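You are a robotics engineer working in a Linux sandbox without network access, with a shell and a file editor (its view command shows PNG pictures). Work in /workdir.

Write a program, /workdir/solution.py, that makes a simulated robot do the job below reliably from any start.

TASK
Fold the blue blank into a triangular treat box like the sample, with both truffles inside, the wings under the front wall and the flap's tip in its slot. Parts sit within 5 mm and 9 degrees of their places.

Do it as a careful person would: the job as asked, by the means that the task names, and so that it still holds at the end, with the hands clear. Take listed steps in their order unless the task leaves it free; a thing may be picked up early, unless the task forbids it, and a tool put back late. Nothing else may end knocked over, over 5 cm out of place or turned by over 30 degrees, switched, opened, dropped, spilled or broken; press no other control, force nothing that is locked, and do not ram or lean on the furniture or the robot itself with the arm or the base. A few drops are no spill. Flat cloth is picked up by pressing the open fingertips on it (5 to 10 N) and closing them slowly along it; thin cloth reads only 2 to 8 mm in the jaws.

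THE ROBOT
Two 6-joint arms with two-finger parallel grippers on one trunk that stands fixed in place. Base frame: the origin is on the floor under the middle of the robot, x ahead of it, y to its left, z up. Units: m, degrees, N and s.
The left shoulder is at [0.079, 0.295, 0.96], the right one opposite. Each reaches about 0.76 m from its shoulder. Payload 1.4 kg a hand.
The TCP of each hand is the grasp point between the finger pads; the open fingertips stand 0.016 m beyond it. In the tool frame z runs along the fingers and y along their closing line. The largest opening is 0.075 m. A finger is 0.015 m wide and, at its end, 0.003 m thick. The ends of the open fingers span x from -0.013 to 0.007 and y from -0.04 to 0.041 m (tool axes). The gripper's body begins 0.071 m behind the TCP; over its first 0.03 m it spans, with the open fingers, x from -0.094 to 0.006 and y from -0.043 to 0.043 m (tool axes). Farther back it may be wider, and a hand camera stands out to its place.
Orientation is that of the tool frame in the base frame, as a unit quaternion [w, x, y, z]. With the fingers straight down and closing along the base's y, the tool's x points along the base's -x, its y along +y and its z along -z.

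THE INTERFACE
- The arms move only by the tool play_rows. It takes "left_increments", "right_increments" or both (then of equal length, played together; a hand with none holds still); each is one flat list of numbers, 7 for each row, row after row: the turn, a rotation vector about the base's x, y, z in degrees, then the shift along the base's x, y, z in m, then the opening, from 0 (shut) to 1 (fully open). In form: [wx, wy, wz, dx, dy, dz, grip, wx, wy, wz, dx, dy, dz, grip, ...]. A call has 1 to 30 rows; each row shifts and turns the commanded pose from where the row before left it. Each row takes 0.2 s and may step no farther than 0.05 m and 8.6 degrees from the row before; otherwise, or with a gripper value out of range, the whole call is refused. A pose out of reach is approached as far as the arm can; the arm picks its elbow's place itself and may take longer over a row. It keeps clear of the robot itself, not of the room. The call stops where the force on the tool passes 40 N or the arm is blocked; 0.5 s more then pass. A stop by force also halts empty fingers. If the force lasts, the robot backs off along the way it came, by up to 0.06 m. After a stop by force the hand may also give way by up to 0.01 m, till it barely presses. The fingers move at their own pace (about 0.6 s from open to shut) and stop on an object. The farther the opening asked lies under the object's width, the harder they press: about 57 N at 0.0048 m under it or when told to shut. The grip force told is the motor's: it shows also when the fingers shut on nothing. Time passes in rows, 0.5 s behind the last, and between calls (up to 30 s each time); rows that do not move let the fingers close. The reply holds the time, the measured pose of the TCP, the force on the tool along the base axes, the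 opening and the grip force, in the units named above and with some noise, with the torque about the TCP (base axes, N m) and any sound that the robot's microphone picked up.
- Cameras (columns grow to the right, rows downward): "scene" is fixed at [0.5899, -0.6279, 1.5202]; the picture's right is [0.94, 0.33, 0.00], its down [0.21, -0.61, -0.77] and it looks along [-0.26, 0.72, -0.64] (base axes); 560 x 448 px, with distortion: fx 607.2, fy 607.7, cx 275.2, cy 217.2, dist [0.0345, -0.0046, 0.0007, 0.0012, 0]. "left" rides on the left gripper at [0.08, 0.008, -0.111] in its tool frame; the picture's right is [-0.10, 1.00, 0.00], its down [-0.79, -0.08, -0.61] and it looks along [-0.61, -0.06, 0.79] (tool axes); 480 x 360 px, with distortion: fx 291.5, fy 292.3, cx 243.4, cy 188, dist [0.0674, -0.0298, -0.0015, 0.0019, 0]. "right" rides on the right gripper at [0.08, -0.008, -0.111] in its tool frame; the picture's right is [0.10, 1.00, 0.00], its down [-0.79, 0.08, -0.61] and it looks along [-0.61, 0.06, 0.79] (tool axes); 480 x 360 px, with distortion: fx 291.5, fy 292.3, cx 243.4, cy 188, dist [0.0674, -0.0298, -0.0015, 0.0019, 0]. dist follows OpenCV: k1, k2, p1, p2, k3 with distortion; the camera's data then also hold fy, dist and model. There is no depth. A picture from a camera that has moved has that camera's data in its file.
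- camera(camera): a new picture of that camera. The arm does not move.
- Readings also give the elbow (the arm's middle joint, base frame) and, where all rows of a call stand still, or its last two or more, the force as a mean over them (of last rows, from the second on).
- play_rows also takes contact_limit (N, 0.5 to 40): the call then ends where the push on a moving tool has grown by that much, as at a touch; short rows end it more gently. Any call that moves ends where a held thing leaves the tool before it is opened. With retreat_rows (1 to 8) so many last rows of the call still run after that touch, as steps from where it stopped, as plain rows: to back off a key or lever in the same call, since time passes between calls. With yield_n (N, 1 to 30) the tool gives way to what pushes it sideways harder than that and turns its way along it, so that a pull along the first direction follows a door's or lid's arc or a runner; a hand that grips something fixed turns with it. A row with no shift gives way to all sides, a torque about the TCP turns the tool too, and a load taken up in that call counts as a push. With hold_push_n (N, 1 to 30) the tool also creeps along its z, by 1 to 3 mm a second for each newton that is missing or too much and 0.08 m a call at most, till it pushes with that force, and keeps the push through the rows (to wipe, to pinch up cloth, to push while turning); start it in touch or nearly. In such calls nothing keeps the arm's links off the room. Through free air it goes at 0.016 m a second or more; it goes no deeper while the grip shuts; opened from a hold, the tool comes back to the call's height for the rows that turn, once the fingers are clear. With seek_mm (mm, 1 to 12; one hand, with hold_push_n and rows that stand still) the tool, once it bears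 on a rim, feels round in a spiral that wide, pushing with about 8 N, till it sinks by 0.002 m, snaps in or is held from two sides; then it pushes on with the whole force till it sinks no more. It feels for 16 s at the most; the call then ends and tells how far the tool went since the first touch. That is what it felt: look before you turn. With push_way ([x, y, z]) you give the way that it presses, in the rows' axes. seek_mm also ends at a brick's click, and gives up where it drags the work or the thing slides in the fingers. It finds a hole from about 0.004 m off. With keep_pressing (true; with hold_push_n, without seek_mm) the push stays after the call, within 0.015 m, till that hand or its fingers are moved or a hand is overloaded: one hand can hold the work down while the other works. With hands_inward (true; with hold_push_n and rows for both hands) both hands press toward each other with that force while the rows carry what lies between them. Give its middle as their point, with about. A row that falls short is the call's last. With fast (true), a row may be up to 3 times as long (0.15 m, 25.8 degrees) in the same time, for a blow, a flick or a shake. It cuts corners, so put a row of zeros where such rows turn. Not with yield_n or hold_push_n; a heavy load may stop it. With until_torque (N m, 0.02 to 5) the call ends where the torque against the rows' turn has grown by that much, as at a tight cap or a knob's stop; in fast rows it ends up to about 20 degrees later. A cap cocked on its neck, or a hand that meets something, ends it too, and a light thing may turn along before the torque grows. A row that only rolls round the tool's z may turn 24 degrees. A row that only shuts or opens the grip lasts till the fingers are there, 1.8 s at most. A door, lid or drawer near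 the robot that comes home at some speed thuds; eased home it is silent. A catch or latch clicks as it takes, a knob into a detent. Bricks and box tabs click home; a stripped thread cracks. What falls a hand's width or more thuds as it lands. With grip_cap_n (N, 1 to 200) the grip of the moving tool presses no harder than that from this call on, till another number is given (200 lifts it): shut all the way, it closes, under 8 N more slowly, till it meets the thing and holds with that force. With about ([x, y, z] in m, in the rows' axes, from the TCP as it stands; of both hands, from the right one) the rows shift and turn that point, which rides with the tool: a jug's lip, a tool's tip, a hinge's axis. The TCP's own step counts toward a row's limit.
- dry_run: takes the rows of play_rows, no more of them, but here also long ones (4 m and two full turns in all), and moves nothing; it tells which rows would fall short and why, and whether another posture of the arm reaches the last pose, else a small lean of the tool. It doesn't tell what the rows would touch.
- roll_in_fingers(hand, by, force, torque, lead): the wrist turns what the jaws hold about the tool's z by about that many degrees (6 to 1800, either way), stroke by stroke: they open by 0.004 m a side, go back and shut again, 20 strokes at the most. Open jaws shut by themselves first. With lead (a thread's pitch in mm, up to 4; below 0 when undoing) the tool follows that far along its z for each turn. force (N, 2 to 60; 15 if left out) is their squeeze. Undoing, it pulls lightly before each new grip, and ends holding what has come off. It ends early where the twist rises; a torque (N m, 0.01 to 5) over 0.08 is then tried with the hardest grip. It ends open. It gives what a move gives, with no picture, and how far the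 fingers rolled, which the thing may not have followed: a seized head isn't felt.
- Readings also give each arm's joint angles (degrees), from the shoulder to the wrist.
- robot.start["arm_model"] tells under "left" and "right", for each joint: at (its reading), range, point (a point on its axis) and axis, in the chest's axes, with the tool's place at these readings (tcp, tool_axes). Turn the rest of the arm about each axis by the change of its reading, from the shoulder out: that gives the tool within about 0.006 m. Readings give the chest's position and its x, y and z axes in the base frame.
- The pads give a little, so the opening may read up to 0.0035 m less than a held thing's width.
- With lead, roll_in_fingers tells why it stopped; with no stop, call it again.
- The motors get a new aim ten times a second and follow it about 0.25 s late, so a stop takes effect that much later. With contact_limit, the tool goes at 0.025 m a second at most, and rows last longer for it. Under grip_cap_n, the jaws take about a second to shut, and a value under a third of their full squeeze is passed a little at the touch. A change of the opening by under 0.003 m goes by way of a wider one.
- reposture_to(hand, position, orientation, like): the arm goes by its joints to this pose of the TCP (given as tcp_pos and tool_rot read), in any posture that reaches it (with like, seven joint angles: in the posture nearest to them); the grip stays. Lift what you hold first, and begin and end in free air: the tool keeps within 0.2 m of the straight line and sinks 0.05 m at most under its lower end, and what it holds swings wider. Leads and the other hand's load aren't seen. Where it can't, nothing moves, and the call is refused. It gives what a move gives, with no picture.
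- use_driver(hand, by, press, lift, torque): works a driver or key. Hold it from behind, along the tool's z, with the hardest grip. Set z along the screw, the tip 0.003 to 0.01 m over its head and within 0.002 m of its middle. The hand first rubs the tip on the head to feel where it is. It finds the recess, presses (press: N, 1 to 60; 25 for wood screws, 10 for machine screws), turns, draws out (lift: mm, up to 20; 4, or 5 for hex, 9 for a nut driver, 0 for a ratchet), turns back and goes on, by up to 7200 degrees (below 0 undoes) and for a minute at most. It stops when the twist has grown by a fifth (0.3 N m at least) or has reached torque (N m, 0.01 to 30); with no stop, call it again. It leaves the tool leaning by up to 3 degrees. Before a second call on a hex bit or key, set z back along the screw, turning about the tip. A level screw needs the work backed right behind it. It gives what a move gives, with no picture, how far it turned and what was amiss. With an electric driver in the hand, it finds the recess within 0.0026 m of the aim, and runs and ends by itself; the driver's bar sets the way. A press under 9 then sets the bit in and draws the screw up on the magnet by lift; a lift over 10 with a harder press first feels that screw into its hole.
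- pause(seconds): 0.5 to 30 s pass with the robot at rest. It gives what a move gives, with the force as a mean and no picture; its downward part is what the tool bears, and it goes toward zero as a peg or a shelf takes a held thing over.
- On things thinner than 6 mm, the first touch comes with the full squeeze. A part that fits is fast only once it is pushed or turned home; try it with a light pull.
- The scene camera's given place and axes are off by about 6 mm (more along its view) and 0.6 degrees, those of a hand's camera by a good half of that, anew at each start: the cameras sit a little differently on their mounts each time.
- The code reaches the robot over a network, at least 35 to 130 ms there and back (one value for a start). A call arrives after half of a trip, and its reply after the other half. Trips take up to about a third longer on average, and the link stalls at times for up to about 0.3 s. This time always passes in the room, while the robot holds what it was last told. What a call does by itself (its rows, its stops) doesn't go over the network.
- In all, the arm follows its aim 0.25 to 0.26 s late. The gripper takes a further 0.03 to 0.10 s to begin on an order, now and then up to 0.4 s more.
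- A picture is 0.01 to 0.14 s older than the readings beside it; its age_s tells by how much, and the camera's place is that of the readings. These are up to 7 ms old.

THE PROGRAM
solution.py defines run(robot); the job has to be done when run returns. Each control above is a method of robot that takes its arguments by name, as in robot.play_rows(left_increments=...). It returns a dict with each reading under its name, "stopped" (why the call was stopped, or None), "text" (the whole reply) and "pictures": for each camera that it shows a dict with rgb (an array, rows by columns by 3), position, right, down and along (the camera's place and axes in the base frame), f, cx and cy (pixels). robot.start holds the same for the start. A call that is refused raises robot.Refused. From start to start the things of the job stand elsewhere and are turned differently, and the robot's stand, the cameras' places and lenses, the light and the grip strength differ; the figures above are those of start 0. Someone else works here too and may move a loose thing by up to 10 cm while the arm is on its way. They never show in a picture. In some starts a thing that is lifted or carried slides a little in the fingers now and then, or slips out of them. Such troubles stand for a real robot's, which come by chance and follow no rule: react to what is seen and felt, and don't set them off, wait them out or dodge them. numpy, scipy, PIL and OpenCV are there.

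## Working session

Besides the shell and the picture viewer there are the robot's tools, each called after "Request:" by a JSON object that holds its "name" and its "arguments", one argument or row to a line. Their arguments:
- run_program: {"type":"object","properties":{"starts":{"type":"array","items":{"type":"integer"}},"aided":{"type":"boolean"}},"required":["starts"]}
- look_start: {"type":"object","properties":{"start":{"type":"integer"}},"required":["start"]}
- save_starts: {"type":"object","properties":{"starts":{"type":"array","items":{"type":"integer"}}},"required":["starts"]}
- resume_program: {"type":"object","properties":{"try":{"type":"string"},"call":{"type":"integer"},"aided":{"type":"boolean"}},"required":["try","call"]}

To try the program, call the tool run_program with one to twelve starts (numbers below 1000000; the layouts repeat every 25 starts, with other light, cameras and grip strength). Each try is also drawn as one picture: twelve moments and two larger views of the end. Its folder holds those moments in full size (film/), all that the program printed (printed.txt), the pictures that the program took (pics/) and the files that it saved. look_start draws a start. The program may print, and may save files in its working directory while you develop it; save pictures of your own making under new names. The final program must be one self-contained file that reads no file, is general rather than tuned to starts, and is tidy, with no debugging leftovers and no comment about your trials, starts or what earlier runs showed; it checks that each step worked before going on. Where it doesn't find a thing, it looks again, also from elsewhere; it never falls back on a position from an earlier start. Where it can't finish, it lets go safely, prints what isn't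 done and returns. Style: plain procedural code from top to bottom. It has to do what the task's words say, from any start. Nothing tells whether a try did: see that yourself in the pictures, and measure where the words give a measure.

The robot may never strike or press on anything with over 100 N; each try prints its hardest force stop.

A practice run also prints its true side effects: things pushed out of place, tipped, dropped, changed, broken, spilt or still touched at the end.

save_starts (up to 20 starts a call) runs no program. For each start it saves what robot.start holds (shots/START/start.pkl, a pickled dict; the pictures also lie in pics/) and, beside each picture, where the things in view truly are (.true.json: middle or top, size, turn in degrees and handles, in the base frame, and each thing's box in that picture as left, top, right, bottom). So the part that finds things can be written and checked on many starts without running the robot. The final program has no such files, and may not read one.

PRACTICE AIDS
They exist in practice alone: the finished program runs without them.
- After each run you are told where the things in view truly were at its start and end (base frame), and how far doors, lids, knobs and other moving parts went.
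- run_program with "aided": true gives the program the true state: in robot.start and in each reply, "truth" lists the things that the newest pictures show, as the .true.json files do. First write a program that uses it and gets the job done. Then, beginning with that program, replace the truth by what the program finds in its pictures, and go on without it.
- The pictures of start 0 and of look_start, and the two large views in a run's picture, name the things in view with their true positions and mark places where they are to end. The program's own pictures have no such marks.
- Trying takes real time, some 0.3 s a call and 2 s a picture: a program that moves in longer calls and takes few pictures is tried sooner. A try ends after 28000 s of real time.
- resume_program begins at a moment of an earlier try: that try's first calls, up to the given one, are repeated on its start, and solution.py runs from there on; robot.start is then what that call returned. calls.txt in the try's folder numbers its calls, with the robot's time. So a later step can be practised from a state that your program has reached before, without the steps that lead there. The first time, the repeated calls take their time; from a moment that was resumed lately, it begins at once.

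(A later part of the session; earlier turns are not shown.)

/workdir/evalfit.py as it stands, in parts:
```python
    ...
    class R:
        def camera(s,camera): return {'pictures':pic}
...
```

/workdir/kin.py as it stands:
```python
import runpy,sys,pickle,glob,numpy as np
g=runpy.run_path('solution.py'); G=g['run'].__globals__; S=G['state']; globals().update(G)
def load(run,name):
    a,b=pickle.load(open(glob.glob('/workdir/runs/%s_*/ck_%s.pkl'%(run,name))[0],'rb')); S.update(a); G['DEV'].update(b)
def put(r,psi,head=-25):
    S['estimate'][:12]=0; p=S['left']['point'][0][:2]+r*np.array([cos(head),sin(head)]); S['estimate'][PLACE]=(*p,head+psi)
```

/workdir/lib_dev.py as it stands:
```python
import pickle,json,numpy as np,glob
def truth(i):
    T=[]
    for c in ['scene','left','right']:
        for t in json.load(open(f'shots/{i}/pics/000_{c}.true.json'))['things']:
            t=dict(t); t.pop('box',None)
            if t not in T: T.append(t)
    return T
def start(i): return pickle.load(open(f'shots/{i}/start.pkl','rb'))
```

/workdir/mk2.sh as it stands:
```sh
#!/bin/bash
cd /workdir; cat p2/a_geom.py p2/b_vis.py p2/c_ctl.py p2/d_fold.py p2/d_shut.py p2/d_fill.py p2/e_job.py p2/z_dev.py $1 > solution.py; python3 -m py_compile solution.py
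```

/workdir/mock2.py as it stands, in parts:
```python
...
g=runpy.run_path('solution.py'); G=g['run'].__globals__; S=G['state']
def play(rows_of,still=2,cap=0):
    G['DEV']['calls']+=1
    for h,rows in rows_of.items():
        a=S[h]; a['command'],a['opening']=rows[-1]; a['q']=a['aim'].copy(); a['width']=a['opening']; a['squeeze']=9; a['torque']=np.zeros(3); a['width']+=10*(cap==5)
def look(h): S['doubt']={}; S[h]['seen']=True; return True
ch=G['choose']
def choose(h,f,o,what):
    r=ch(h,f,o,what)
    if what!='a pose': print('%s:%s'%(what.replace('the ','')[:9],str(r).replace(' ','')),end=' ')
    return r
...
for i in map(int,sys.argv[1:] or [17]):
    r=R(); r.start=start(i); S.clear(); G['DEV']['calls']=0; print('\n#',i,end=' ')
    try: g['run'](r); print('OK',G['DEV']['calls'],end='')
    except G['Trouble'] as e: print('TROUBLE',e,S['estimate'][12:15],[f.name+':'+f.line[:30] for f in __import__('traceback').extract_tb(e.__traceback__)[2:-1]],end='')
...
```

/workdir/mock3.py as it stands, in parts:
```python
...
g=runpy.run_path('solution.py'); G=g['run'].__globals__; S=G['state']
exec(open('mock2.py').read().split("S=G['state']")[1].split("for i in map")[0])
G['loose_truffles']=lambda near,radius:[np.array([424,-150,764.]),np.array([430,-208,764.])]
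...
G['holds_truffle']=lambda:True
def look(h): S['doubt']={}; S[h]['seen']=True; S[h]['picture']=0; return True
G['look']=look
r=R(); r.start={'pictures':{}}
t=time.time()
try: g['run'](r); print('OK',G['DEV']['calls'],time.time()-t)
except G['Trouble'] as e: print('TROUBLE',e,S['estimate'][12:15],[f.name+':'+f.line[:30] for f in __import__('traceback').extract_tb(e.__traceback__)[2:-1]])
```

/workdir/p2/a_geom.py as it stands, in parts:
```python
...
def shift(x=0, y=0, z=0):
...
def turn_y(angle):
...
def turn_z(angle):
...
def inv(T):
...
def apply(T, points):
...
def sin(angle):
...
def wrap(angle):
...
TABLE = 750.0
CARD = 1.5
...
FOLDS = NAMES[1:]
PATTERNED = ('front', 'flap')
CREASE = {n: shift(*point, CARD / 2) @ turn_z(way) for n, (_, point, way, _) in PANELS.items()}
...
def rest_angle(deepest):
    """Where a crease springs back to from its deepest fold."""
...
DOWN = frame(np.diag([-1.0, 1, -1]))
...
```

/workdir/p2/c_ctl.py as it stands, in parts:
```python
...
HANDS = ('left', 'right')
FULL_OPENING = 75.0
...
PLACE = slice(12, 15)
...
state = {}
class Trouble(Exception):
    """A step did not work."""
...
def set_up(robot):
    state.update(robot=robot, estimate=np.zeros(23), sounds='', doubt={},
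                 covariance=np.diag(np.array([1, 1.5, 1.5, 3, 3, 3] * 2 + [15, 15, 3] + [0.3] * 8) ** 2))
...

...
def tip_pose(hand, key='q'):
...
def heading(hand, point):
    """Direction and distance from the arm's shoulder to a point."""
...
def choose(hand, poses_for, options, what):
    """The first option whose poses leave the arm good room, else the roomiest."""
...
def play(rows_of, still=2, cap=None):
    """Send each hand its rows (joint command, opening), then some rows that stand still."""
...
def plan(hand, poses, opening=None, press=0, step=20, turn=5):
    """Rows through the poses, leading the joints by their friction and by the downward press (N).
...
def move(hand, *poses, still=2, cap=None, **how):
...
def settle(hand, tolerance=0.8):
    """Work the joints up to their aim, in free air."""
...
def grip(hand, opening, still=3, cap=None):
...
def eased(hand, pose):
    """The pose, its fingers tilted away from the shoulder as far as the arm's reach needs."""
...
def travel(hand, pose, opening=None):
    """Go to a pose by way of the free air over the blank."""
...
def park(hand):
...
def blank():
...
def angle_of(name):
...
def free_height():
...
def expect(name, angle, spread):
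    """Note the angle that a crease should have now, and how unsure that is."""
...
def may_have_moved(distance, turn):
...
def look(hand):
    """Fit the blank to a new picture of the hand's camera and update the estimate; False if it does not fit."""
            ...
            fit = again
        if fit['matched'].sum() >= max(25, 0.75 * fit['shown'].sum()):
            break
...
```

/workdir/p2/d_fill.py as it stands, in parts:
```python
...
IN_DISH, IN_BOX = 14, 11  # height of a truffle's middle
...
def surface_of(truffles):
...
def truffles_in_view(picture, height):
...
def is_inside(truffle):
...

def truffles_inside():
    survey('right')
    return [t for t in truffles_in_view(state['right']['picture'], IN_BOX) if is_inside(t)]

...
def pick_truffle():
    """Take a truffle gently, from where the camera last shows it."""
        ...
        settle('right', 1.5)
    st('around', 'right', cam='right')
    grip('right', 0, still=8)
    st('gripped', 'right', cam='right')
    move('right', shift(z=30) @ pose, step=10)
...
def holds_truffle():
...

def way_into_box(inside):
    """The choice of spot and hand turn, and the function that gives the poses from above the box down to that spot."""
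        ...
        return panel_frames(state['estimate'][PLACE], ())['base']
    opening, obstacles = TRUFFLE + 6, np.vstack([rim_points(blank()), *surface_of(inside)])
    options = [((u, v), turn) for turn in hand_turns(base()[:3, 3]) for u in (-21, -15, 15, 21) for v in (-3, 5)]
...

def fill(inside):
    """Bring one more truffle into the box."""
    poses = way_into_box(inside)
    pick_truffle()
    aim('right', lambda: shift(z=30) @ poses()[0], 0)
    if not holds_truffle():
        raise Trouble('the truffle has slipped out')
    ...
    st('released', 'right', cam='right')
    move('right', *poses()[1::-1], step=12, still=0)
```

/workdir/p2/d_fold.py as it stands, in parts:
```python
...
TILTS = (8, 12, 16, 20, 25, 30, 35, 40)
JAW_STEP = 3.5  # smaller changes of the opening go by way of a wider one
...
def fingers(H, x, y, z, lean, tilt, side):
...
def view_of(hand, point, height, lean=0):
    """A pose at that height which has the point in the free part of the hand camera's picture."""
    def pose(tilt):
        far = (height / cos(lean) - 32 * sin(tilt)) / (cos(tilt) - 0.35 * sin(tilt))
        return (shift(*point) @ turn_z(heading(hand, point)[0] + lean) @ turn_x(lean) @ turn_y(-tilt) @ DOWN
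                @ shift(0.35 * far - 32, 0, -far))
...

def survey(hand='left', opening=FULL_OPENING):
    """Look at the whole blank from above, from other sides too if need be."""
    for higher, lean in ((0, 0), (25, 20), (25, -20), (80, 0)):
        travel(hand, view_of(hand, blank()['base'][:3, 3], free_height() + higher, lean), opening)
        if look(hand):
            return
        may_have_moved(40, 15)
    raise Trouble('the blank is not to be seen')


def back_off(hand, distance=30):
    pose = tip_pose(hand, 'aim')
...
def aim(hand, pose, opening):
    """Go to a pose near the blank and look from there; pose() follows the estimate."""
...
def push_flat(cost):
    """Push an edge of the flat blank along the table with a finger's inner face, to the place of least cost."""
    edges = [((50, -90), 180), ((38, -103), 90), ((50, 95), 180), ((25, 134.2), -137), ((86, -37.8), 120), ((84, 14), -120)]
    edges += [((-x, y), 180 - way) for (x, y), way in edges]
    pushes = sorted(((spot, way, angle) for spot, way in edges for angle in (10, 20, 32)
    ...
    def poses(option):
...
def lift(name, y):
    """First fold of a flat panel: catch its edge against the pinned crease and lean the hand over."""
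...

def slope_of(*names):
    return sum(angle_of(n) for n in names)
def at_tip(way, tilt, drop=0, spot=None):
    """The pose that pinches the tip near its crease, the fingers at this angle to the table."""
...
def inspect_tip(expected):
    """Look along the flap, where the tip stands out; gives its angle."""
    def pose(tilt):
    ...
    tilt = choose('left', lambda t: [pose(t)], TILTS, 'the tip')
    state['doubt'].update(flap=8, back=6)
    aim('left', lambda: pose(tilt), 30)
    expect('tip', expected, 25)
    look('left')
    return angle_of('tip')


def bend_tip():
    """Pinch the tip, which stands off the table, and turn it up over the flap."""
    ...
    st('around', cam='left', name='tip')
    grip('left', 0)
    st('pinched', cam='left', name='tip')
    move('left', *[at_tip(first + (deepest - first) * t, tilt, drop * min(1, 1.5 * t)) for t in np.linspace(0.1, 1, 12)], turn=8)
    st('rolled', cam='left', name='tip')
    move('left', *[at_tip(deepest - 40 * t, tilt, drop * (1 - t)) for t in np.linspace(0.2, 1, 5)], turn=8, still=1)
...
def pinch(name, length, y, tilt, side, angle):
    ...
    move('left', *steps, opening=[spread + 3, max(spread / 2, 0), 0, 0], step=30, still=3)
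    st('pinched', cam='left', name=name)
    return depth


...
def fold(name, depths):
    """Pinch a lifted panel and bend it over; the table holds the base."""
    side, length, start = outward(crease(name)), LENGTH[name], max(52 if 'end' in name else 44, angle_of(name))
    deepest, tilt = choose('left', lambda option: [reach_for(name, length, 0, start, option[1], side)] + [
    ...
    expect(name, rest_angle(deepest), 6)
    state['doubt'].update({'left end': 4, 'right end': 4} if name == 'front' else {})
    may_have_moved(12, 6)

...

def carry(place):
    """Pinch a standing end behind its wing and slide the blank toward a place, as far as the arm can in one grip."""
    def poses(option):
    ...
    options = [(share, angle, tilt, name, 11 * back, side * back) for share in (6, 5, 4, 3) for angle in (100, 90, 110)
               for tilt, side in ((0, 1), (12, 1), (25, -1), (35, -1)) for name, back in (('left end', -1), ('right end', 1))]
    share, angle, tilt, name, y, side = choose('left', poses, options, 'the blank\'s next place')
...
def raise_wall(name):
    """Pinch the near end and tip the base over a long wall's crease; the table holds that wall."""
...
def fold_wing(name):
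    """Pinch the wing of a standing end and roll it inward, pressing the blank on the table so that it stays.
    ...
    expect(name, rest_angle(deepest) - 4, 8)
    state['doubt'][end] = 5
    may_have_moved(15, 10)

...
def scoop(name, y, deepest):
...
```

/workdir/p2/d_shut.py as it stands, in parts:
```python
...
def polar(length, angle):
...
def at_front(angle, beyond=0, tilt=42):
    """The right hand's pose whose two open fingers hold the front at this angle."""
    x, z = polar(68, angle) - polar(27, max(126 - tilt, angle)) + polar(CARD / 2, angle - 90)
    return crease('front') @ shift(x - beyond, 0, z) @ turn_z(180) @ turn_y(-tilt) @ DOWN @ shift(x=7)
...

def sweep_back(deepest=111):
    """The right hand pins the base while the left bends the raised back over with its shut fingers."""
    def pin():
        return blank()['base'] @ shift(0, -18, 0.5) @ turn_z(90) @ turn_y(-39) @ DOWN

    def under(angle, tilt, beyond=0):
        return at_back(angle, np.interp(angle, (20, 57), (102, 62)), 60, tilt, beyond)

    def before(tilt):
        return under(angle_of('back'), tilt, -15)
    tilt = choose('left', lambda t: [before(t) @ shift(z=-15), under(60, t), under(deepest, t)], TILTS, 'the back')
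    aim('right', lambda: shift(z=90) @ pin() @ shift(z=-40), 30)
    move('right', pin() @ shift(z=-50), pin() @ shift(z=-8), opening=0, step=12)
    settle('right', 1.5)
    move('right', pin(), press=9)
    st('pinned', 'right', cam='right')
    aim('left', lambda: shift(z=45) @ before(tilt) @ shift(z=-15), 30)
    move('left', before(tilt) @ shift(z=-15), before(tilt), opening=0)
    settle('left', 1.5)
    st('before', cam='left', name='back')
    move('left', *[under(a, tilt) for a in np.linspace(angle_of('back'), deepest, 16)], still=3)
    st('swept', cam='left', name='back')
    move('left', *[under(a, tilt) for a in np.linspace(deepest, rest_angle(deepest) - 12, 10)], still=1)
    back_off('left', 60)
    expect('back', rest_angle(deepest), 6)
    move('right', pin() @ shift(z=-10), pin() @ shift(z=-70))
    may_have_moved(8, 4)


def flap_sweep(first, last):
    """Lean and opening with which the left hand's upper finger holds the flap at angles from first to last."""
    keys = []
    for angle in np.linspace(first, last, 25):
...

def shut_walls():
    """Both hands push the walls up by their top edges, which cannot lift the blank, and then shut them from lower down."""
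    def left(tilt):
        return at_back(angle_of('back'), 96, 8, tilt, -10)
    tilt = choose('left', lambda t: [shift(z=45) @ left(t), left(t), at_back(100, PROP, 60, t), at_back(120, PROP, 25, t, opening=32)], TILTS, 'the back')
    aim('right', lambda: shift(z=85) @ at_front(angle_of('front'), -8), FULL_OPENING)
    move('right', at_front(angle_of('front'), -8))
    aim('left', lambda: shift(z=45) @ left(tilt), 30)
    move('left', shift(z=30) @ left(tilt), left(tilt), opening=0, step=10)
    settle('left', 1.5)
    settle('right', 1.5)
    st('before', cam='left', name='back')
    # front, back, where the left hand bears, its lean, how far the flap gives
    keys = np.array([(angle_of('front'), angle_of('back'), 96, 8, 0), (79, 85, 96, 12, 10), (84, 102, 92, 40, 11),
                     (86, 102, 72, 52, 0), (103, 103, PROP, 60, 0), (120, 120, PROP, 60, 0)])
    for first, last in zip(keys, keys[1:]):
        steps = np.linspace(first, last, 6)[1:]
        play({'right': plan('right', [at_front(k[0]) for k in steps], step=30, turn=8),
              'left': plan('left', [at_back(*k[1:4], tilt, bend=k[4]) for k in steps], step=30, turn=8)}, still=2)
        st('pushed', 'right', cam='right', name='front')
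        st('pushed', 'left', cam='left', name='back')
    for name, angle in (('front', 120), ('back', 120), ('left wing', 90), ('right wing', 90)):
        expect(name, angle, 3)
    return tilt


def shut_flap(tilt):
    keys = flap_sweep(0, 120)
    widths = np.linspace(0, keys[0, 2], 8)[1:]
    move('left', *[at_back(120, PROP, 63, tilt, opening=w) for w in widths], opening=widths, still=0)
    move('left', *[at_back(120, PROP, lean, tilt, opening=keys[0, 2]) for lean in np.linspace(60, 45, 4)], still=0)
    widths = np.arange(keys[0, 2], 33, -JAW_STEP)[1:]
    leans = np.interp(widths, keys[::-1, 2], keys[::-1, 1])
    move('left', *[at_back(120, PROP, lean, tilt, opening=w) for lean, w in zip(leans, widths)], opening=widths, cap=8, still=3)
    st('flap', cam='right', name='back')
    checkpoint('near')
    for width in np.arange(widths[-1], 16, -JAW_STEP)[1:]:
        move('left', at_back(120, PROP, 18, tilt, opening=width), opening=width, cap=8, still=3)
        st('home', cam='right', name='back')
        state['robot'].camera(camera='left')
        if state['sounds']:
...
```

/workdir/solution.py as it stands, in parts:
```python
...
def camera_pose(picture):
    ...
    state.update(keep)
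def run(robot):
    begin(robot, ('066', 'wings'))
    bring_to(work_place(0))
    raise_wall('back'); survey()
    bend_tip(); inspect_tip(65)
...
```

View /workdir/a.png

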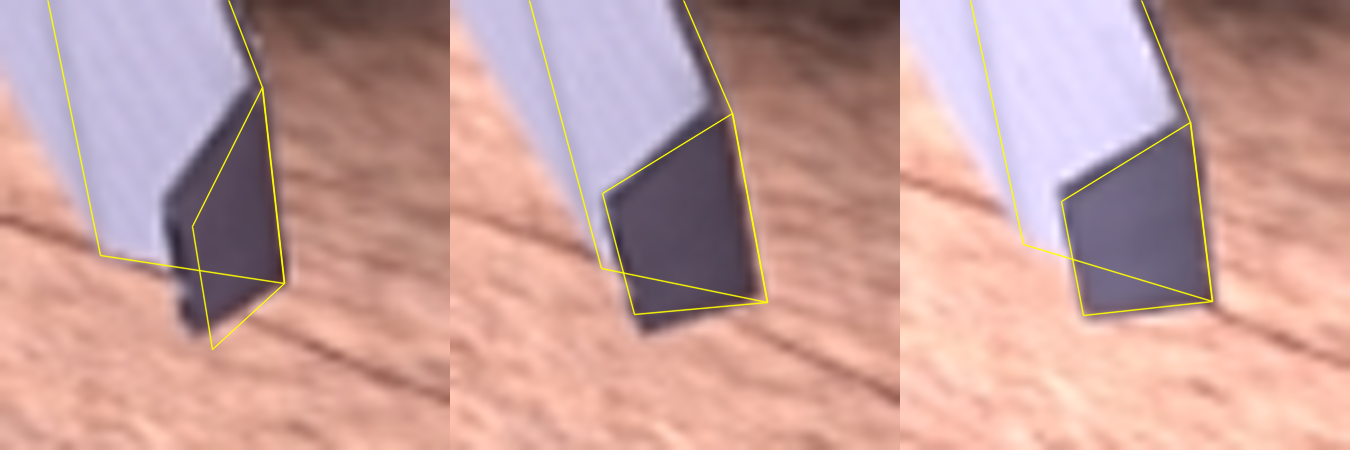

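```bash
cd /workdir
python - <<'E'
s=open('p2/d_fold.py').read()
a=s.index('def survey('); b=s.index('def back_off(')
s=s[:a]+'''def survey(hand='left', opening=FULL_OPENING):
    """Look at the whole blank from above; if need be from other sides too, searching ever wider."""
    for higher, lean, *wider in ((0, 0, 60, 25), (25, 20, 130, 50), (90, 0, 130, 180), (90, -20, 200, 180), (150, 0, 0, 0)):
        travel(hand, view_of(hand, blank()['base'][:3, 3], free_height() + higher, lean), opening)
        if look(hand):
            return
        may_have_moved(*wider)
    raise Trouble('the blank is not to be seen')


'''+s[b:]
s=s.replace("    edges = [((50, -90), 180), ((38, -103), 90), ((50, 95), 180), ((25, 134.2), -137), ((86, -37.8), 120), ((84, 14), -120)]\n",
"""    edges = [((50, -90), 180), ((38, -103), 90), ((50, 95), 180), ((25, 134.2), -137)]
    edges += [((86, -37.8), 120), ((84, 14), -120)] if max(map(angle_of, ENDS)) < 4 else []
""")
s=s.replace('''    def pose(tilt):
        return at_tip(max(42, slope_of('back', 'flap') + 15), tilt) @ shift(z=-35)
''','''    def pose(tilt):
        return at_tip(min(130, slope_of('back', 'flap') + expected + 22), tilt) @ shift(z=-35)
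''').replace('"""Look along the flap, where the tip stands out; gives its angle."""','"""Look at the tip nearly edge-on, where its angle shows best."""')
s=s.replace('''    state['doubt'].update(flap=8, back=6)
    aim('left', lambda: pose(tilt), 30)
    expect('tip', expected, 25)
    look('left')
    return angle_of('tip')
''','''    state['doubt'].update(flap=8, back=6)
    aim('left', lambda: pose(tilt), 30)
    expect('tip', expected, 25)
    if not look('left'):
        raise Trouble('the tip is not to be seen')
    expect('tip', angle_of('tip'), 0.5)
''')
s=s.replace("    grip('left', 0)\n    st('pinched', cam='left', name='tip')\n","    grip('left', 0)\n    st('pinched', cam='left', name='tip')\n    check_pinch('tip')\n")
s=s.replace("    st('pinched', cam='left', name=name)\n    return depth","    st('pinched', cam='left', name=name)\n    check_pinch(name)\n    return depth")
s=s.replace("    grip('left', 0)\n    k = int","    grip('left', 0)\n    st('pinched', name=name)\n    check_pinch(name)\n    k = int")
s=s.replace('''def slope_of(''','''def check_pinch(name):
    arm = state['left']
    if arm['width'] < 0.1 and arm['squeeze'] < 1.12 * arm['empty squeeze']:
        state['doubt'][name] = 20
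        raise Trouble('the fingers missed the ' + name)


def slope_of(''')
s=s.replace("def carry(place):","def carry(place, ends=ENDS):")
s=s.replace("for name, back in (('left end', -1), ('right end', 1))]","for name, back in zip(ENDS, (-1, 1))\n               if name in ends and angle_of(name) > 60]")
s=s.replace("    state['doubt'][end] = 5\n","    state['doubt'][end] = 2\n")
s=s.replace("max(52 if 'end' in name else 44, angle_of(name))","max(52, angle_of(name))")
s=s.replace("    state['doubt'].update({'left end': 4, 'right end': 4} if name == 'front' else {})\n","")
open('p2/d_fold.py','w').write(s)

s=open('p2/a_geom.py').read()
s=s.replace("PATTERNED =","ENDS = ('left end', 'right end')\nPATTERNED =")
open('p2/a_geom.py','w').write(s)

s=open('p2/c_ctl.py').read()
s=s.replace("if fit['matched'].sum() >= max(25, 0.75 * fit['shown'].sum()):","if fit['matched'].sum() >= max(25 if np.max(doubt.get('place', 0)) < 50 else 70, 0.75 * fit['shown'].sum()):")
open('p2/c_ctl.py','w').write(s)

s=open('p2/d_shut.py').read()
s=s.replace("    x, z = polar(68, angle) - polar(27, max(126 - tilt, angle)) + polar(CARD / 2, angle - 90)","    x, z = polar(68, angle) - polar(min(27, 68 * sin(angle) - 5), max(126 - tilt, angle)) + polar(CARD / 2, angle - 90)")
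a=s.index('def shut_walls(')
s=s[:a]+'''def shut_walls():
    """Both hands push the walls up by their top edges, which cannot lift the blank, and then shut them from lower down."""
    def left(tilt):
        return at_back(angle_of('back'), 96, 8, tilt, -10)

    def right(tilt):
        return at_front(angle_of('front'), -8, tilt)
    tilt = choose('left', lambda t: [shift(z=45) @ left(t), left(t), at_back(100, PROP, 60, t), at_back(120, PROP, 25, t, opening=32)], TILTS, 'the back')
    slant = choose('right', lambda t: [right(t), at_front(120, 3, t)], (42, 45), 'the front')
    aim('right', lambda: shift(z=105) @ right(slant), FULL_OPENING)
    move('right', shift(z=40) @ right(slant), right(slant))
    aim('left', lambda: shift(z=45) @ left(tilt), 30)
    move('left', shift(z=30) @ left(tilt), left(tilt), opening=0, step=10)
    settle('left', 1.5)
    move('right', right(slant))
    settle('right', 1.5)
    st('before', cam='left', name='back')
    # the front's angle, the back's, where the left hand bears on it, that hand's lean, how far the flap gives
    keys = np.array([(angle_of('front'), angle_of('back'), 96, 8, 0), (48, 84, 96, 12, 6), (66, 90, 70, 50, 0),
                     (84, 96, 60, 60, 0), (105, 102, PROP, 60, 0), (123, 119, PROP, 60, 0)])
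    for first, last in zip(keys, keys[1:]):
        steps = np.linspace(first, last, 6)[1:]
        play({'right': plan('right', [at_front(k[0], 0, slant) for k in steps], step=30, turn=8),
              'left': plan('left', [at_back(*k[1:4], tilt, bend=k[4]) for k in steps], step=30, turn=8)}, still=0)
        st('pushed', 'right', cam='right', name='front')
    for name, angle in (('front', 120), ('back', 120), ('left wing', 90), ('right wing', 90)):
        expect(name, angle, 3)
    return tilt


def shut_flap(tilt):
    """The left hand opens along the back, turns its upper finger over the ridge and shuts till the tip clicks."""
    keys = flap_sweep(0, 120)
    widths = np.linspace(0, keys[0, 2], 8)[1:]
    move('left', *[at_back(120, PROP, 63, tilt, opening=w) for w in widths], opening=widths, still=0)
    move('left', *[at_back(120, PROP, lean, tilt, opening=keys[0, 2]) for lean in np.linspace(60, 45, 4)], still=0)
    widths = np.arange(keys[0, 2], 33, -JAW_STEP)[1:]
    leans = np.interp(widths, keys[::-1, 2], keys[::-1, 1])
    state['sounds'] = ''
    move('left', *[at_back(120, PROP, lean, tilt, opening=w) for lean, w in zip(leans, widths)], opening=widths, cap=8, still=3)
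    st('flap', cam='right', name='back')
    for width in np.arange(widths[-1], 16, -JAW_STEP)[1:]:
        move('left', at_back(120, PROP, 18, tilt, opening=width), opening=width, cap=8, still=3)
        st('home', cam='right', name='back')
        if 'click' in state['sounds']:
            break
    move('left', at_back(120, PROP, 25, tilt, opening=50), opening=50, still=3)
    back_off('left', 60)
    back_off('right', 40)
    expect('flap', 118, 10)
    state['doubt'].update(front=10, back=10)
    may_have_moved(15, 8)


'''
open('p2/d_shut.py','w').write(s)

s=open('p2/d_fill.py').read()
s=s.replace("    poses = way_into_box(inside)\n    pick_truffle()\n","    poses = way_into_box(inside)\n    if not holds_truffle():\n        pick_truffle()\n")
s=s.replace("    st('around', 'right', cam='right')\n","    st('around', 'right', cam='right')\n    state['taken from'] = pose\n")
s=s.replace("def truffles_inside():\n    survey('right')\n    return [t for t in truffles_in_view(state['right']['picture'], IN_BOX) if is_inside(t)]",
"def count_truffles():\n    survey('right', 0 if holds_truffle() else FULL_OPENING)\n    state['inside'] = [t for t in truffles_in_view(state['right']['picture'], IN_BOX) if is_inside(t)]\n    print('   inside', [apply(inv(blank()['base']), t) for t in state['inside']])")
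s=s.replace("def way_into_box(inside):","def way_into_box():").replace("*surface_of(inside)","*surface_of(state['inside'])").replace("def fill(inside):","def fill():").replace("way_into_box(inside)","way_into_box()")
s=s.replace("    move('right', *poses()[1::-1], step=12, still=0)\n","    move('right', *poses()[1::-1], step=12, still=0)\n    count_truffles()\n")
open('p2/d_fill.py','w').write(s)
E
cat > p2/e_job.py <<'E'
# ---------------------------------------------------------------- the job


def draw_back():
    """Take both hands off the blank; the right one keeps a truffle that it holds."""
    for hand in HANDS:
        arm = state[hand]
        arm['aim'] = arm['q']
        if tip_pose(hand)[2, 3] < TABLE + free_height() - 10:
            move(hand, tip_pose(hand), opening=0 if hand == 'right' and holds_truffle() else min(FULL_OPENING, arm['width'] + 10))
            back_off(hand, 50)


def insist(what, done, step, tries=4, hand='left'):
    """Repeat a step until the pictures show that it has worked."""
    for _ in range(tries):
        if done():
            return
        try:
            step()
        except Trouble as trouble:
            print('%s: %s' % (what, trouble))
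            draw_back()
            park('right' if hand == 'left' else 'left')
            may_have_moved(30, 15)
            state['doubt'].update({name: max(6, state['doubt'].get(name, 0)) for name in FOLDS if name != 'tip'})
            survey(hand, 0 if hand == 'right' and holds_truffle() else FULL_OPENING)
    if not done():
        raise Trouble(what)


def get_bearings(hand):
    """Look at the blank from several sides, which tells how far this arm's readings are off."""
    survey(hand)
    for lean in (22, -22):
        travel(hand, view_of(hand, blank()['base'][:3, 3], free_height() - 20, lean))
        look(hand)


def find_blank():
    grip('left', 0, still=5)
    state['left']['empty squeeze'] = state['left']['squeeze']
    park('right')
    for attempt in range(3):
        picture = state['robot'].camera(camera='scene')['pictures']['scene']
        state['estimate'][PLACE] = flat_candidates(picture, camera_pose(picture))[0][1]
        try:
            get_bearings('left')
        except Trouble:
            park('left')
            continue
        x, y, _ = state['estimate'][PLACE]
        state['home'] = np.array([min(x, 490), y])
        return
    raise Trouble('finding the blank')


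def work_place(turn):
    """The blank's first place, its ridge this far turned from the left arm's direction."""
    return np.array([*state['home'], heading('left', state['home'])[0] + turn])


def closing_place():
    """Near the blank's first place, with the front toward the right hand and the back toward the left."""
    x, y = state['home']
    return np.array([min(x, 480), y - np.clip(y - 150, 0, 30), -26])


def askew(place):
    return wrap(place[2] - heading('left', place)[0])


def bring_to(place, distance=25, turn=10):
    for _ in range(4):
        now = state['estimate'][PLACE]
        if np.linalg.norm(now[:2] - place[:2]) < distance and abs(wrap(now[2] - place[2])) < turn:
            return
        carry(place)
        survey()


def present_ends():
    """Turn the blank until the creases of its ends point along the left arm."""
    def cost(place):
        drift = place[:2] - state['home']
        return (max(0, abs(askew(place) - 82) - 5) + max(0, np.linalg.norm(drift) - 20) / 2
                + max(0, -drift[0] - 10) + max(0, heading('left', place)[1] - 520) / 2)
    highest = max(map(angle_of, ENDS))
    for pushes in range(8):
        if cost(state['estimate'][PLACE]) < (12 if highest < 12 else 30) + 4 * pushes:
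            return
        if highest > 60:
            bring_to(work_place(82))
        else:
            push_flat(cost)


def work_on_ends():
    """Fold the lower end one stage further."""
    present_ends()
    name = min(ENDS, key=lambda end: angle_of(end) - 3 * (end == ENDS[0]) + 100 * (angle_of(end) > 88))
    if angle_of(name) < 12:
        lift(name, 0)
    elif angle_of(name) < 55:
        fold(name, (142, 130))
    else:
        scoop(name, 0, 170)
    survey()


def work_on_wing(name, turn):
    bring_to(work_place(turn))
    fold_wing(name)
    survey()


def work_on_wall(name):
    bring_to(closing_place())
    raise_wall(name)
    survey()


def work_on_tip():
    bring_to(closing_place(), 35, 15)
    if angle_of('tip') < 25:
        bend_tip()
        inspect_tip(65)
    else:
        scoop('tip', 0, 178)
        inspect_tip(95)


def straighten_ends():
    carry(closing_place(), [min(ENDS, key=angle_of)])
    survey()


def work_on_back():
    bring_to(closing_place(), 20, 8)
    park('left')
    if not state['right']['seen']:
        get_bearings('right')
    sweep_back()
    park('right')
    survey()


def shut_box():
    bring_to(closing_place(), 30, 12)
    park('left')
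    shut_flap(shut_walls())
    park('right')
    survey()


def is_shut():
    return min(map(angle_of, ('front', 'back', 'flap'))) > 110


def fold_box():
    find_blank()
    checkpoint('found')
    insist('folding the ends', lambda: min(map(angle_of, ENDS)) > 88, work_on_ends, 16)
    checkpoint('ends')
    fold_on()


def fold_on():
    for name, turn in (('right wing', 143), ('left wing', 35)):
        insist('folding the ' + name, lambda: angle_of(name) > 62, lambda: work_on_wing(name, turn))
    checkpoint('wings')
    insist('raising the back', lambda: angle_of('back') > 14, lambda: work_on_wall('back'))
    insist('bending the tip', lambda: angle_of('tip') > 87, work_on_tip, 6)
    checkpoint('tip')
    insist('raising the front', lambda: angle_of('front') > 20, lambda: work_on_wall('front'))
    insist('setting the ends upright', lambda: min(map(angle_of, ENDS)) > 86, straighten_ends)
    checkpoint('front')
    insist('folding the back', lambda: angle_of('back') > 42, work_on_back)
    checkpoint('back')
    if len(state.setdefault('inside', [])) < 2:
        park('left')
        count_truffles()
    insist('putting the truffles in', lambda: len(state['inside']) >= 2, fill, 6, 'right')
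    checkpoint('filled')
    insist('shutting the box', is_shut, shut_box, 1)
    park('left')


E
cat > e24.py <<'E'
def run(robot):
    begin(robot, ('066', 'wings'))
    state['left']['empty squeeze'] = 39
    fold_on()
E
python - <<'E'
s=open('mock2.py').read()
s=s.replace("def look(h): S['doubt']={}; S[h]['seen']=True; return True","""def look(h): S['doubt']={}; S[h]['seen']=True; S[h]['picture']=0; return True
G['loose_truffles']=lambda near,radius:[np.array([*(S['home']+d),764.]) for d in ((-60,-230),(-55,-280))]
G['truffles_in_view']=lambda p,h:[G['apply'](G['blank']()['base'],(u,0,11)) for u in (15,-15)[:S.get('n',0)]]
G['holds_truffle']=lambda:S['right']['opening']==0 and S.get('held')==S.get('n',0)+1
_pick=G['pick_truffle']; _count=G['count_truffles']
def pick(): S['held']=S.get('n',0)+1; _pick()
def count(): S['n']=S.get('held',0); _count()
G.update(pick_truffle=pick,count_truffles=count,check_pinch=lambda n:0,print=lambda *a,**k:None if str(a[0]).startswith('   ') else print('<<',*a,'>>',end=' '))""")
s=s.replace("if what!='a pose':","if what not in ('a pose','a view','the truffle') and len(sys.argv)<3:")
open('mock2.py','w').write(s)
open('mock3.py','w').write('''"""kinematic dry run of a resume script"""
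import runpy,sys,numpy as np
g=runpy.run_path('solution.py'); G=g['run'].__globals__; S=G['state']
exec(open('mock2.py').read().split("S=G['state']")[1].split("for i in map")[0])
r=R(); r.start={'pictures':{}}
try: g['run'](r); print('OK',G['DEV']['calls'])
except G['Trouble'] as e: print('TROUBLE',e,S['estimate'][12:15],[f.name+':'+f.line[:30] for f in __import__('traceback').extract_tb(e.__traceback__)[2:-1]])
''')
open('e25.py','w').write("def run(robot):\n    begin(robot)\n    fold_box()\n")
E
./mk2.sh e25.py && (python mock2.py $(seq 0 12) > /tmp/m1.txt 2>&1 & python mock2.py $(seq 13 24) > /tmp/m2.txt 2>&1; wait; cut -c1-330 /tmp/m1.txt /tmp/m2.txt)
```

```text
# 0 OK 216
# 1 OK 206
# 2 OK 219
# 3 OK 216
# 4 << folding the ends: the right end is out of reach >> << folding the ends: the right end is out of reach >> << folding the ends: the right end is out of reach >> << folding the ends: the right end is out of reach >> << folding the ends: the right end is out of reach >> << folding the ends: the right end is out of reach >> <<
# 5 OK 213
# 6 OK 209
# 7 OK 209
# 8 OK 213
# 9 << folding the right wing: the right wing is out of reach >> << folding the right wing: the right wing is out of reach >> << folding the right wing: the right wing is out of reach >> << folding the right wing: the right wing is out of reach >> TROUBLE folding the right wing [490.    6.  108.6] ['fold_box:fold_on()', "fold_on
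# 10 OK 213
# 11 OK 213
# 12 OK 219

# 13 OK 213
# 14 OK 213
# 15 OK 213
# 16 OK 216
# 17 OK 209
# 18 OK 222
# 19 OK 209
# 20 OK 219
# 21 OK 216
# 22 OK 219
# 23 OK 216
# 24 OK 209
```

```bash
cd /workdir && python - <<'E'
from lib_dev import *
import numpy as np
for i in range(25):
    T=truth(i); b=[t for t in T if t['name']=='blue box blank'][0]; c=np.array(b['centre'][:2])*1000
    out=[]
    for t in T:
        if 'blank' in t['name'] or 'truffle' in t['name'] or 'size' not in t: continue
        d=np.array(t['centre'][:2])*1000-c; top=(t['centre'][2]+t['size'][2]/2)*1000-750
        if np.linalg.norm(d)<330 and top>12 and (' of the ' not in t['name'] or t['name'].startswith('base of')): out.append('%s(%d,%d)h%d'%(t['name'][:14],*d,top))
    print(i,c.round(),'r%d'%np.hypot(c[0]-60,c[1]-295),' '.join(out))
E
```

```text
0 [469. 188.] r422 
1 [524.  85.] r509 
2 [497. 161.] r457 
3 [490.  89.] r476 finished sampl(-9,276)h64
4 [534.  86.] r518 finished sampl(49,320)h64
5 [482. 144.] r448 finished sampl(51,316)h64
6 [539.  97.] r518 
7 [490.  87.] r477 
8 [545. 135.] r510 finished sampl(-52,294)h64
9 [522.   7.] r544 finished sampl(23,317)h64
10 [473. 157.] r435 
11 [510. 149.] r473 
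12 [557. 214.] r503 finished sampl(43,278)h64
13 [461. 222.] r407 finished sampl(69,304)h64
14 [488. 209.] r436 
15 [554. 160.] r512 finished sampl(32,283)h64
16 [501.  81.] r490 finished sampl(10,326)h64
17 [421. 110.] r405 finished sampl(53,255)h64
18 [523.  42.] r527 finished sampl(30,283)h64
19 [496.  51.] r499 
20 [555. 146.] r516 finished sampl(29,267)h64
21 [474. 194.] r426 finished sampl(55,283)h64
22 [480. 201.] r430 
23 [483. 168.] r441 finished sampl(17,327)h64
24 [493. 107.] r472 
```

```bash
cd /workdir && python - <<'E'
s=open('p2/e_job.py').read()
s=s.replace("""        x, y, _ = state['estimate'][PLACE]
        state['home'] = np.array([min(x, 490), y])
""","""        x, y, _ = state['estimate'][PLACE]
        shoulder = state['left']['point'][0]
        state['home'] = np.array([min(x, 495, shoulder[0] + np.sqrt(max(0, 495 ** 2 - (y - shoulder[1]) ** 2))), y])
""")
open('p2/e_job.py','w').write(s)
s=open('mock2.py').read()
s=s.replace("""    for h,rows in rows_of.items():
""","""    for h,rows in rows_of.items():
        bump(h,rows)
""")
s=s.replace("def play(","""HULL=np.array([(x,y,z) for x in np.linspace(-98,2,6) for y in (-43,0,43) for z in (-86,-108,-130)]+[(x,y,z) for x in (40,70,96) for y in (-30,0,30) for z in (-115,-140)]
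   +[(x,y,z) for x in (-35,25) for y in (-30,30) for z in (-160,-190,-220)],float)
THINGS=[]; BUMP={}
def bump(h,rows):
    import inspect
    step=[f.function for f in inspect.stack(0) if f.function not in('bump','play','move','travel','aim','grip','settle','back_off','let_go','pinch')][0]
    for q,w in rows:
        P=G['apply'](G['forward'](S[h],q),np.vstack([HULL]+[[(x,s*(w/2+3+.33*k),-k) for s in(1,-1) for x in (2,-7-.73*k)] for k in (0,25,50,70)]))
        for n,T,half in THINGS:
            d=np.abs(G['apply'](T,P))-half; d=(np.linalg.norm(np.maximum(d,0),axis=1)+np.minimum(d.max(1),0)).min()
            if d<10: k=(step,n); BUMP[k]=min(BUMP.get(k,99),round(d))
def things(i):
    THINGS.clear(); BUMP.clear()
    for t in truth(i):
        if 'blank' in t['name'] or 'size' not in t or 'yaw' not in t: continue
        c=np.array(t['centre'])*1000; half=np.array(t['size'])*500
        if ' of the ' in t['name']: half=np.array([half.max()*.6]*3)
        if c[2]+half[2]>756 and c[0]<850 and -450<c[1]<650: THINGS.append((t['name'][:12] if 'mint' not in t['name'] else 'mint',G['inv'](G['shift'](*c)@G['turn_z'](t['yaw'])),half))
def play(""",1)
s=s.replace("r=R(); r.start=start(i);","things(i); r=R(); r.start=start(i);").replace("print('OK',G['DEV']['calls'],end='')","print('OK',G['DEV']['calls'],' '.join('%s/%s:%d'%(*k,v) for k,v in BUMP.items() if k[0]!='pick_truffle'),end='')")
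open('mock2.py','w').write(s)
E
./mk2.sh e25.py && (python mock2.py 3 4 5 8 9 12 13 0 1 > /tmp/m1.txt 2>&1 & python mock2.py 15 16 17 18 20 21 23 14 22 > /tmp/m2.txt 2>&1; wait; cut -c1-330 /tmp/m1.txt /tmp/m2.txt)
```

```text
# 3 OK 216 push_flat/finished sam:9 fold/finished sam:7 raise_wall/finished sam:4 sweep_back/finished sam:-24 shut_walls/truffle dish:5
# 4 << folding the ends: the right end is out of reach >> << folding the ends: the right end is out of reach >> << folding the ends: the right end is out of reach >> << folding the ends: the right end is out of reach >> << folding the ends: the right end is out of reach >> << folding the ends: the right end is out of reach >> <<
# 5 OK 213 sweep_back/finished sam:-13
# 8 OK 213 push_flat/finished sam:-2 sweep_back/finished sam:-15
# 9 OK 228 sweep_back/finished sam:-8
# 12 OK 219 sweep_back/finished sam:-5
# 13 OK 213 sweep_back/finished sam:-3 shut_walls/truffle dish:9
# 0 OK 216 push_flat/truffle dish:-1 lift/truffle dish:-3 lift/gold truffle:8 fold/truffle dish:6 sweep_back/gold truffle:1 sweep_back/truffle dish:-1 shut_walls/truffle dish:1
# 1 OK 206 sweep_back/finished sam:8

# 15 OK 213 sweep_back/finished sam:-12
# 16 OK 216 push_flat/truffle dish:-3 lift/truffle dish:7 sweep_back/truffle dish:5 sweep_back/finished sam:-2 shut_walls/truffle dish:2
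# 17 OK 209 raise_wall/finished sam:4 bend_tip/finished sam:5 sweep_back/finished sam:-23
# 18 OK 222 bend_tip/finished sam:5 sweep_back/finished sam:-18
# 20 OK 216 push_flat/finished sam:-1 sweep_back/finished sam:-20
# 21 OK 216 sweep_back/finished sam:-17
# 23 OK 216 sweep_back/finished sam:1
# 14 OK 213 sweep_back/truffle dish:0 sweep_back/finished sam:6 shut_walls/truffle dish:1 shut_walls/gold truffle:4
# 22 OK 219 
```

```bash
cd /workdir && python - <<'E'
from kin import *
import gzip
for r in ('039','041','051','058','061','062','064','066','067'):
    last=None; out=[]
    for f in sorted(glob.glob('runs/%s_*/look_*.pkl'%r)):
        hand,before,pic,truth=pickle.load(gzip.open(f)); t=truth.get('finished sample box')
        if t and (t['centre'],t['yaw'])!=last: last=(t['centre'],t['yaw']); out.append((f[-7:-4],*last))
    print(r,out)
print(t)
load('066','wings'); a=S['left']; T=inv(a['tool']); print(apply(T,a['point']), a['axis']@T[:3,:3].T)
E
python - <<'E'
import cv2
im=cv2.imread('/workdir/runs/061_start3/film.png'); print(im.shape)
import glob; print(sorted(glob.glob('/workdir/runs/061_start3/film/*')))
E
```

```text
039 [('018', [0.481, 0.365, 0.782], -120.0)]
041 [('196', [0.481, 0.365, 0.782], -120.0)]
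051 [('225', [0.481, 0.365, 0.782], -120.0)]
058 [('249', [0.481, 0.365, 0.782], -120.0), ('306', [0.482, 0.36, 0.782], -116.0)]
061 [('285', [0.481, 0.365, 0.782], -120.0), ('308', [0.48, 0.347, 0.782], -117.0)]
062 [('328', [0.48, 0.347, 0.782], -117.0)]
064 [('135', [0.481, 0.365, 0.782], -120.0)]
066 [('135', [0.481, 0.365, 0.782], -120.0)]
067 [('194', [0.481, 0.365, 0.782], -120.0), ('229', [0.482, 0.365, 0.782], -120.0)]
{'name': 'finished sample box', 'centre': [0.482, 0.365, 0.782], 'size': [0.1, 0.072, 0.064], 'yaw': -120.0, 'tilt': 0, 'foot_top_z': [0.75, 0.814]}
[[ 211.3 -138.8   28. ]
 [ 194.6 -129.6  -13.4]
 [ 175.  -116.1 -276.3]
 [ -47.7    0.7 -255.3]
 [ -82.9   18.4 -181.2]
 [ -48.    -0.  -146. ]] [[-0.   0.   1. ]
 [ 0.5  0.9  0. ]
 [ 0.5  0.9  0. ]
 [ 0.5  0.9  0. ]
 [-0.9  0.5 -0. ]
 [-0.  -0.  -1. ]]
(1000, 1280, 3)
['/workdir/runs/061_start3/film/00_467s.png', '/workdir/runs/061_start3/film/01_467s.png', '/workdir/runs/061_start3/film/02_495s.png', '/workdir/runs/061_start3/film/03_495s.png', '/workdir/runs/061_start3/film/04_495s.png', '/workdir/runs/061_start3/film/05_521s.png', '/workdir/runs/061_start3/film/06_521s.png', '/workdir/runs/061_start3/film/07_552s.png', '/workdir/runs/061_start3/film/08_552s.png', '/workdir/runs/061_start3/film/09_552s.png', '/workdir/runs/061_start3/film/10_579s.png', '/workdir/runs/061_start3/film/11_579s.png']
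```

```bash
cd /workdir
python - <<'E'
s=open('p2/d_shut.py').read()
a=s.index('def sweep_back('); b=s.index('def flap_sweep(')
s=s[:a]+'''def sweep_back(deepest=111):
    """The right hand pins the base while the left bends the raised back over with its shut fingers."""
    def pin():
        return blank()['base'] @ shift(0, -18, 0.5) @ turn_z(90) @ turn_y(-39) @ DOWN

    def under(angle, beyond=0):
        height, lean, tilt = (np.interp(angle, (24, 64), ends) for ends in ((104, 62), (34, 60), tilts))
        return at_back(angle, height, lean, tilt, beyond)

    def before():
        return under(angle_of('back'), -12)
    tilts = (choose('left', lambda t: [at_back(20, 104, 34, t, -12)], TILTS, 'the back'),
             choose('left', lambda t: [at_back(angle, 62, 60, t) for angle in (64, deepest)], TILTS, 'the back'))
    aim('right', lambda: shift(z=90) @ pin() @ shift(z=-40), 30)
    move('right', pin() @ shift(z=-50), pin() @ shift(z=-8), opening=0, step=12)
    settle('right', 1.5)
    move('right', pin(), press=9)
    st('pinned', 'right', cam='right')
    aim('left', lambda: shift(z=45) @ before(), 30)
    move('left', shift(z=25) @ before(), before(), opening=0, step=10)
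    settle('left', 1.5)
    st('before', cam='left', name='back')
    move('left', *[under(a) for a in np.linspace(angle_of('back'), deepest, 16)], still=3)
    st('swept', cam='left', name='back')
    move('left', *[under(a) for a in np.linspace(deepest, rest_angle(deepest) - 8, 10)], under(rest_angle(deepest) - 8, -25), still=0)
    move('left', eased('left', shift(z=50) @ tip_pose('left', 'aim')), still=0)
    expect('back', rest_angle(deepest), 6)
    move('right', pin() @ shift(z=-10), pin() @ shift(z=-70))
    may_have_moved(8, 4)


'''+s[b:]
open('p2/d_shut.py','w').write(s)
s=open('mock2.py').read()
s=s.replace("for x in (-35,25) for y in (-30,30) for z in (-160,-190,-220)","for x in (-80,-16) for y in (-30,30) for z in (-160,-190,-220)")
s=s.replace("THINGS=[]; BUMP={}","THINGS=[]; BUMP={}; G['FRICTION']*=0; G['SAG']*=0; G['STIFFNESS']*=1e9")
s=s.replace("    if what not in ('a pose','a view','the truffle') and len(sys.argv)<3:","    if what not in ('a pose','a view','the truffle') and len(sys.argv)<3:")
s=s.replace("print=lambda *a,**k:None if str(a[0]).startswith('   ') else print('<<',*a,'>>',end=' '))","print=lambda *a,**k:None if str(a[0]).startswith('   ') else print('<<',*a,S['estimate'][12:15].round(),'>>',end=' '))")
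open('mock2.py','w').write(s)
E
./mk2.sh e25.py && (python mock2.py 3 4 5 8 9 12 13 0 1 > /tmp/m1.txt 2>&1 & python mock2.py 15 16 17 18 20 21 23 14 22 > /tmp/m2.txt 2>&1; wait; cut -c1-230 /tmp/m1.txt /tmp/m2.txt); python mock2.py 4 | cut -c1-700
```

```text
# 3 OK 216 raise_wall/finished sam:8
# 4 << folding the ends: the right end is out of reach [513.  77.  40.] >> << folding the ends: the right end is out of reach [513.  77.  40.] >> << folding the ends: the right end is out of reach [513.  77.  40.] >> << folding th
# 5 OK 213 
# 8 << folding the back: a pose is out of the left arm's reach [480. 126. -26.] >> << folding the back: a pose is out of the left arm's reach [480. 126. -26.] >> << folding the back: a pose is out of the left arm's reach [480. 126
# 9 OK 228 
# 12 OK 219 
# 13 OK 213 
# 0 OK 216 lift/truffle dish:4 sweep_back/gold truffle:5 shut_walls/truffle dish:0
# 1 OK 206 

# 15 OK 213 
# 16 << folding the back: a pose is out of the left arm's reach [480.  66. -26.] >> << folding the back: a pose is out of the left arm's reach [480.  66. -26.] >> << folding the back: a pose is out of the left arm's reach [480.  6
# 17 OK 209 raise_wall/finished sam:4 bend_tip/finished sam:2
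# 18 OK 222 bend_tip/finished sam:6
# 20 OK 216 sweep_back/finished sam:10
# 21 OK 216 
# 23 OK 216 
# 14 OK 213 shut_walls/truffle dish:7
# 22 OK 219 

# 4 blank:(((50,95),180,32),10,40) left end:25 right end:16 left end:(142,35) << folding the ends: the right end is out of reach [513.  77.  40.] >> << folding the ends: the right end is out of reach [513.  77.  40.] >> << folding the ends: the right end is out of reach [513.  77.  40.] >> << folding the ends: the right end is out of reach [513.  77.  40.] >> << folding the ends: the right end is out of reach [513.  77.  40.] >> << folding the ends: the right end is out of reach [513.  77.  40.] >> << folding the ends: the right end is out of reach [513.  77.  40.] >> << folding the ends: the right end is out of reach [513.  77.  40.] >> << folding the ends: the right end is out of reach [51
```

```bash
cd /workdir && python - <<'E'
s=open('p2/d_shut.py').read()
s=s.replace("    def under(angle, beyond=0):","    def under(angle, tilts, beyond=0):")
s=s.replace("        return under(angle_of('back'), -12)\n","        return under(angle_of('back'), tilts, -12)\n")
a=s.index("    tilts = (choose("); b=s.index("    aim('right', lambda: shift(z=90)")
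s=s[:a]+'''    rest = rest_angle(deepest)
    tilts = choose('left', lambda t: [under(20, t, -12), under(rest - 8, t, -25), under(64, t), under(deepest, t)],
                   [(first, last) for first in TILTS for last in TILTS if last >= first], 'the back')
'''+s[b:]
s=s.replace("*[under(a) for a in np.linspace(angle_of('back'), deepest, 16)]","*[under(a, tilts) for a in np.linspace(angle_of('back'), deepest, 16)]")
s=s.replace("*[under(a) for a in np.linspace(deepest, rest_angle(deepest) - 8, 10)], under(rest_angle(deepest) - 8, -25), still=0)","*[under(a, tilts) for a in np.linspace(deepest, rest - 8, 10)], under(rest - 8, tilts, -25), still=0)")
s=s.replace("    expect('back', rest_angle(deepest), 6)\n    move('right', pin()","    expect('back', rest, 6)\n    move('right', pin()")
open('p2/d_shut.py','w').write(s)
s=open('p2/e_job.py').read()
s=s.replace("""            step()
        except Trouble as trouble:
            print('%s: %s' % (what, trouble))
""","""            step()
            state['slack'] = 1
        except Trouble as trouble:
            print('%s: %s' % (what, trouble))
            state['slack'] = 0.4
""")
s=s.replace("""    for _ in range(4):
        now = state['estimate'][PLACE]
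        if np.linalg.norm(now[:2] - place[:2]) < distance and abs(wrap(now[2] - place[2])) < turn:
""","""    for carries in range(4):
        now, slack = state['estimate'][PLACE], state['slack'] + 0.25 * carries
        if np.linalg.norm(now[:2] - place[:2]) < distance * slack and abs(wrap(now[2] - place[2])) < turn * slack:
""")
s=s.replace("< (12 if highest < 12 else 30) + 4 * pushes:","< (12 if highest < 12 else 25) * state['slack'] ** 2 + 4 * pushes:")
s=s.replace("            bring_to(work_place(82))\n        else:\n            push_flat(cost)\n","            return bring_to(work_place(82))\n        push_flat(cost)\n")
open('p2/e_job.py','w').write(s)
s=open('p2/c_ctl.py').read()
s=s.replace("sounds='', doubt={},","sounds='', doubt={}, slack=1, inside=[],")
open('p2/c_ctl.py','w').write(s)
E
./mk2.sh e25.py && (python mock2.py $(seq 0 12) > /tmp/m1.txt 2>&1 & python mock2.py $(seq 13 24) > /tmp/m2.txt 2>&1; wait; cut -c1-230 /tmp/m1.txt /tmp/m2.txt)
cat > e24.py <<'E'
def run(robot):
    begin(robot, ('066', 'wings'))
    state['left']['empty squeeze'] = 39; state.update(slack=1, inside=[])
    fold_on()
E
./mk2.sh e24.py
```

```text
# 0 OK 216 lift/truffle dish:4 sweep_back/gold truffle:5 shut_walls/truffle dish:0
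# 1 OK 206 
# 2 OK 219 
# 3 OK 216 raise_wall/finished sam:8
# 4 << folding the ends: the right end is out of reach [513.  77.  40.] >> OK 215 push_flat/finished sam:-1
# 5 OK 213 
# 6 OK 209 push_flat/truffle dish:4
# 7 OK 209 shut_walls/gold truffle:3
# 8 OK 213 
# 9 OK 244 
# 10 OK 213 
# 11 OK 213 
# 12 OK 219 

# 13 OK 213 
# 14 OK 213 shut_walls/truffle dish:7
# 15 OK 213 
# 16 OK 216 push_flat/truffle dish:-4
# 17 OK 209 raise_wall/finished sam:4 bend_tip/finished sam:2
# 18 OK 235 bend_tip/finished sam:6
# 19 OK 209 
# 20 OK 216 sweep_back/finished sam:10
# 21 OK 216 
# 22 OK 219 
# 23 OK 216 
# 24 OK 209 
```

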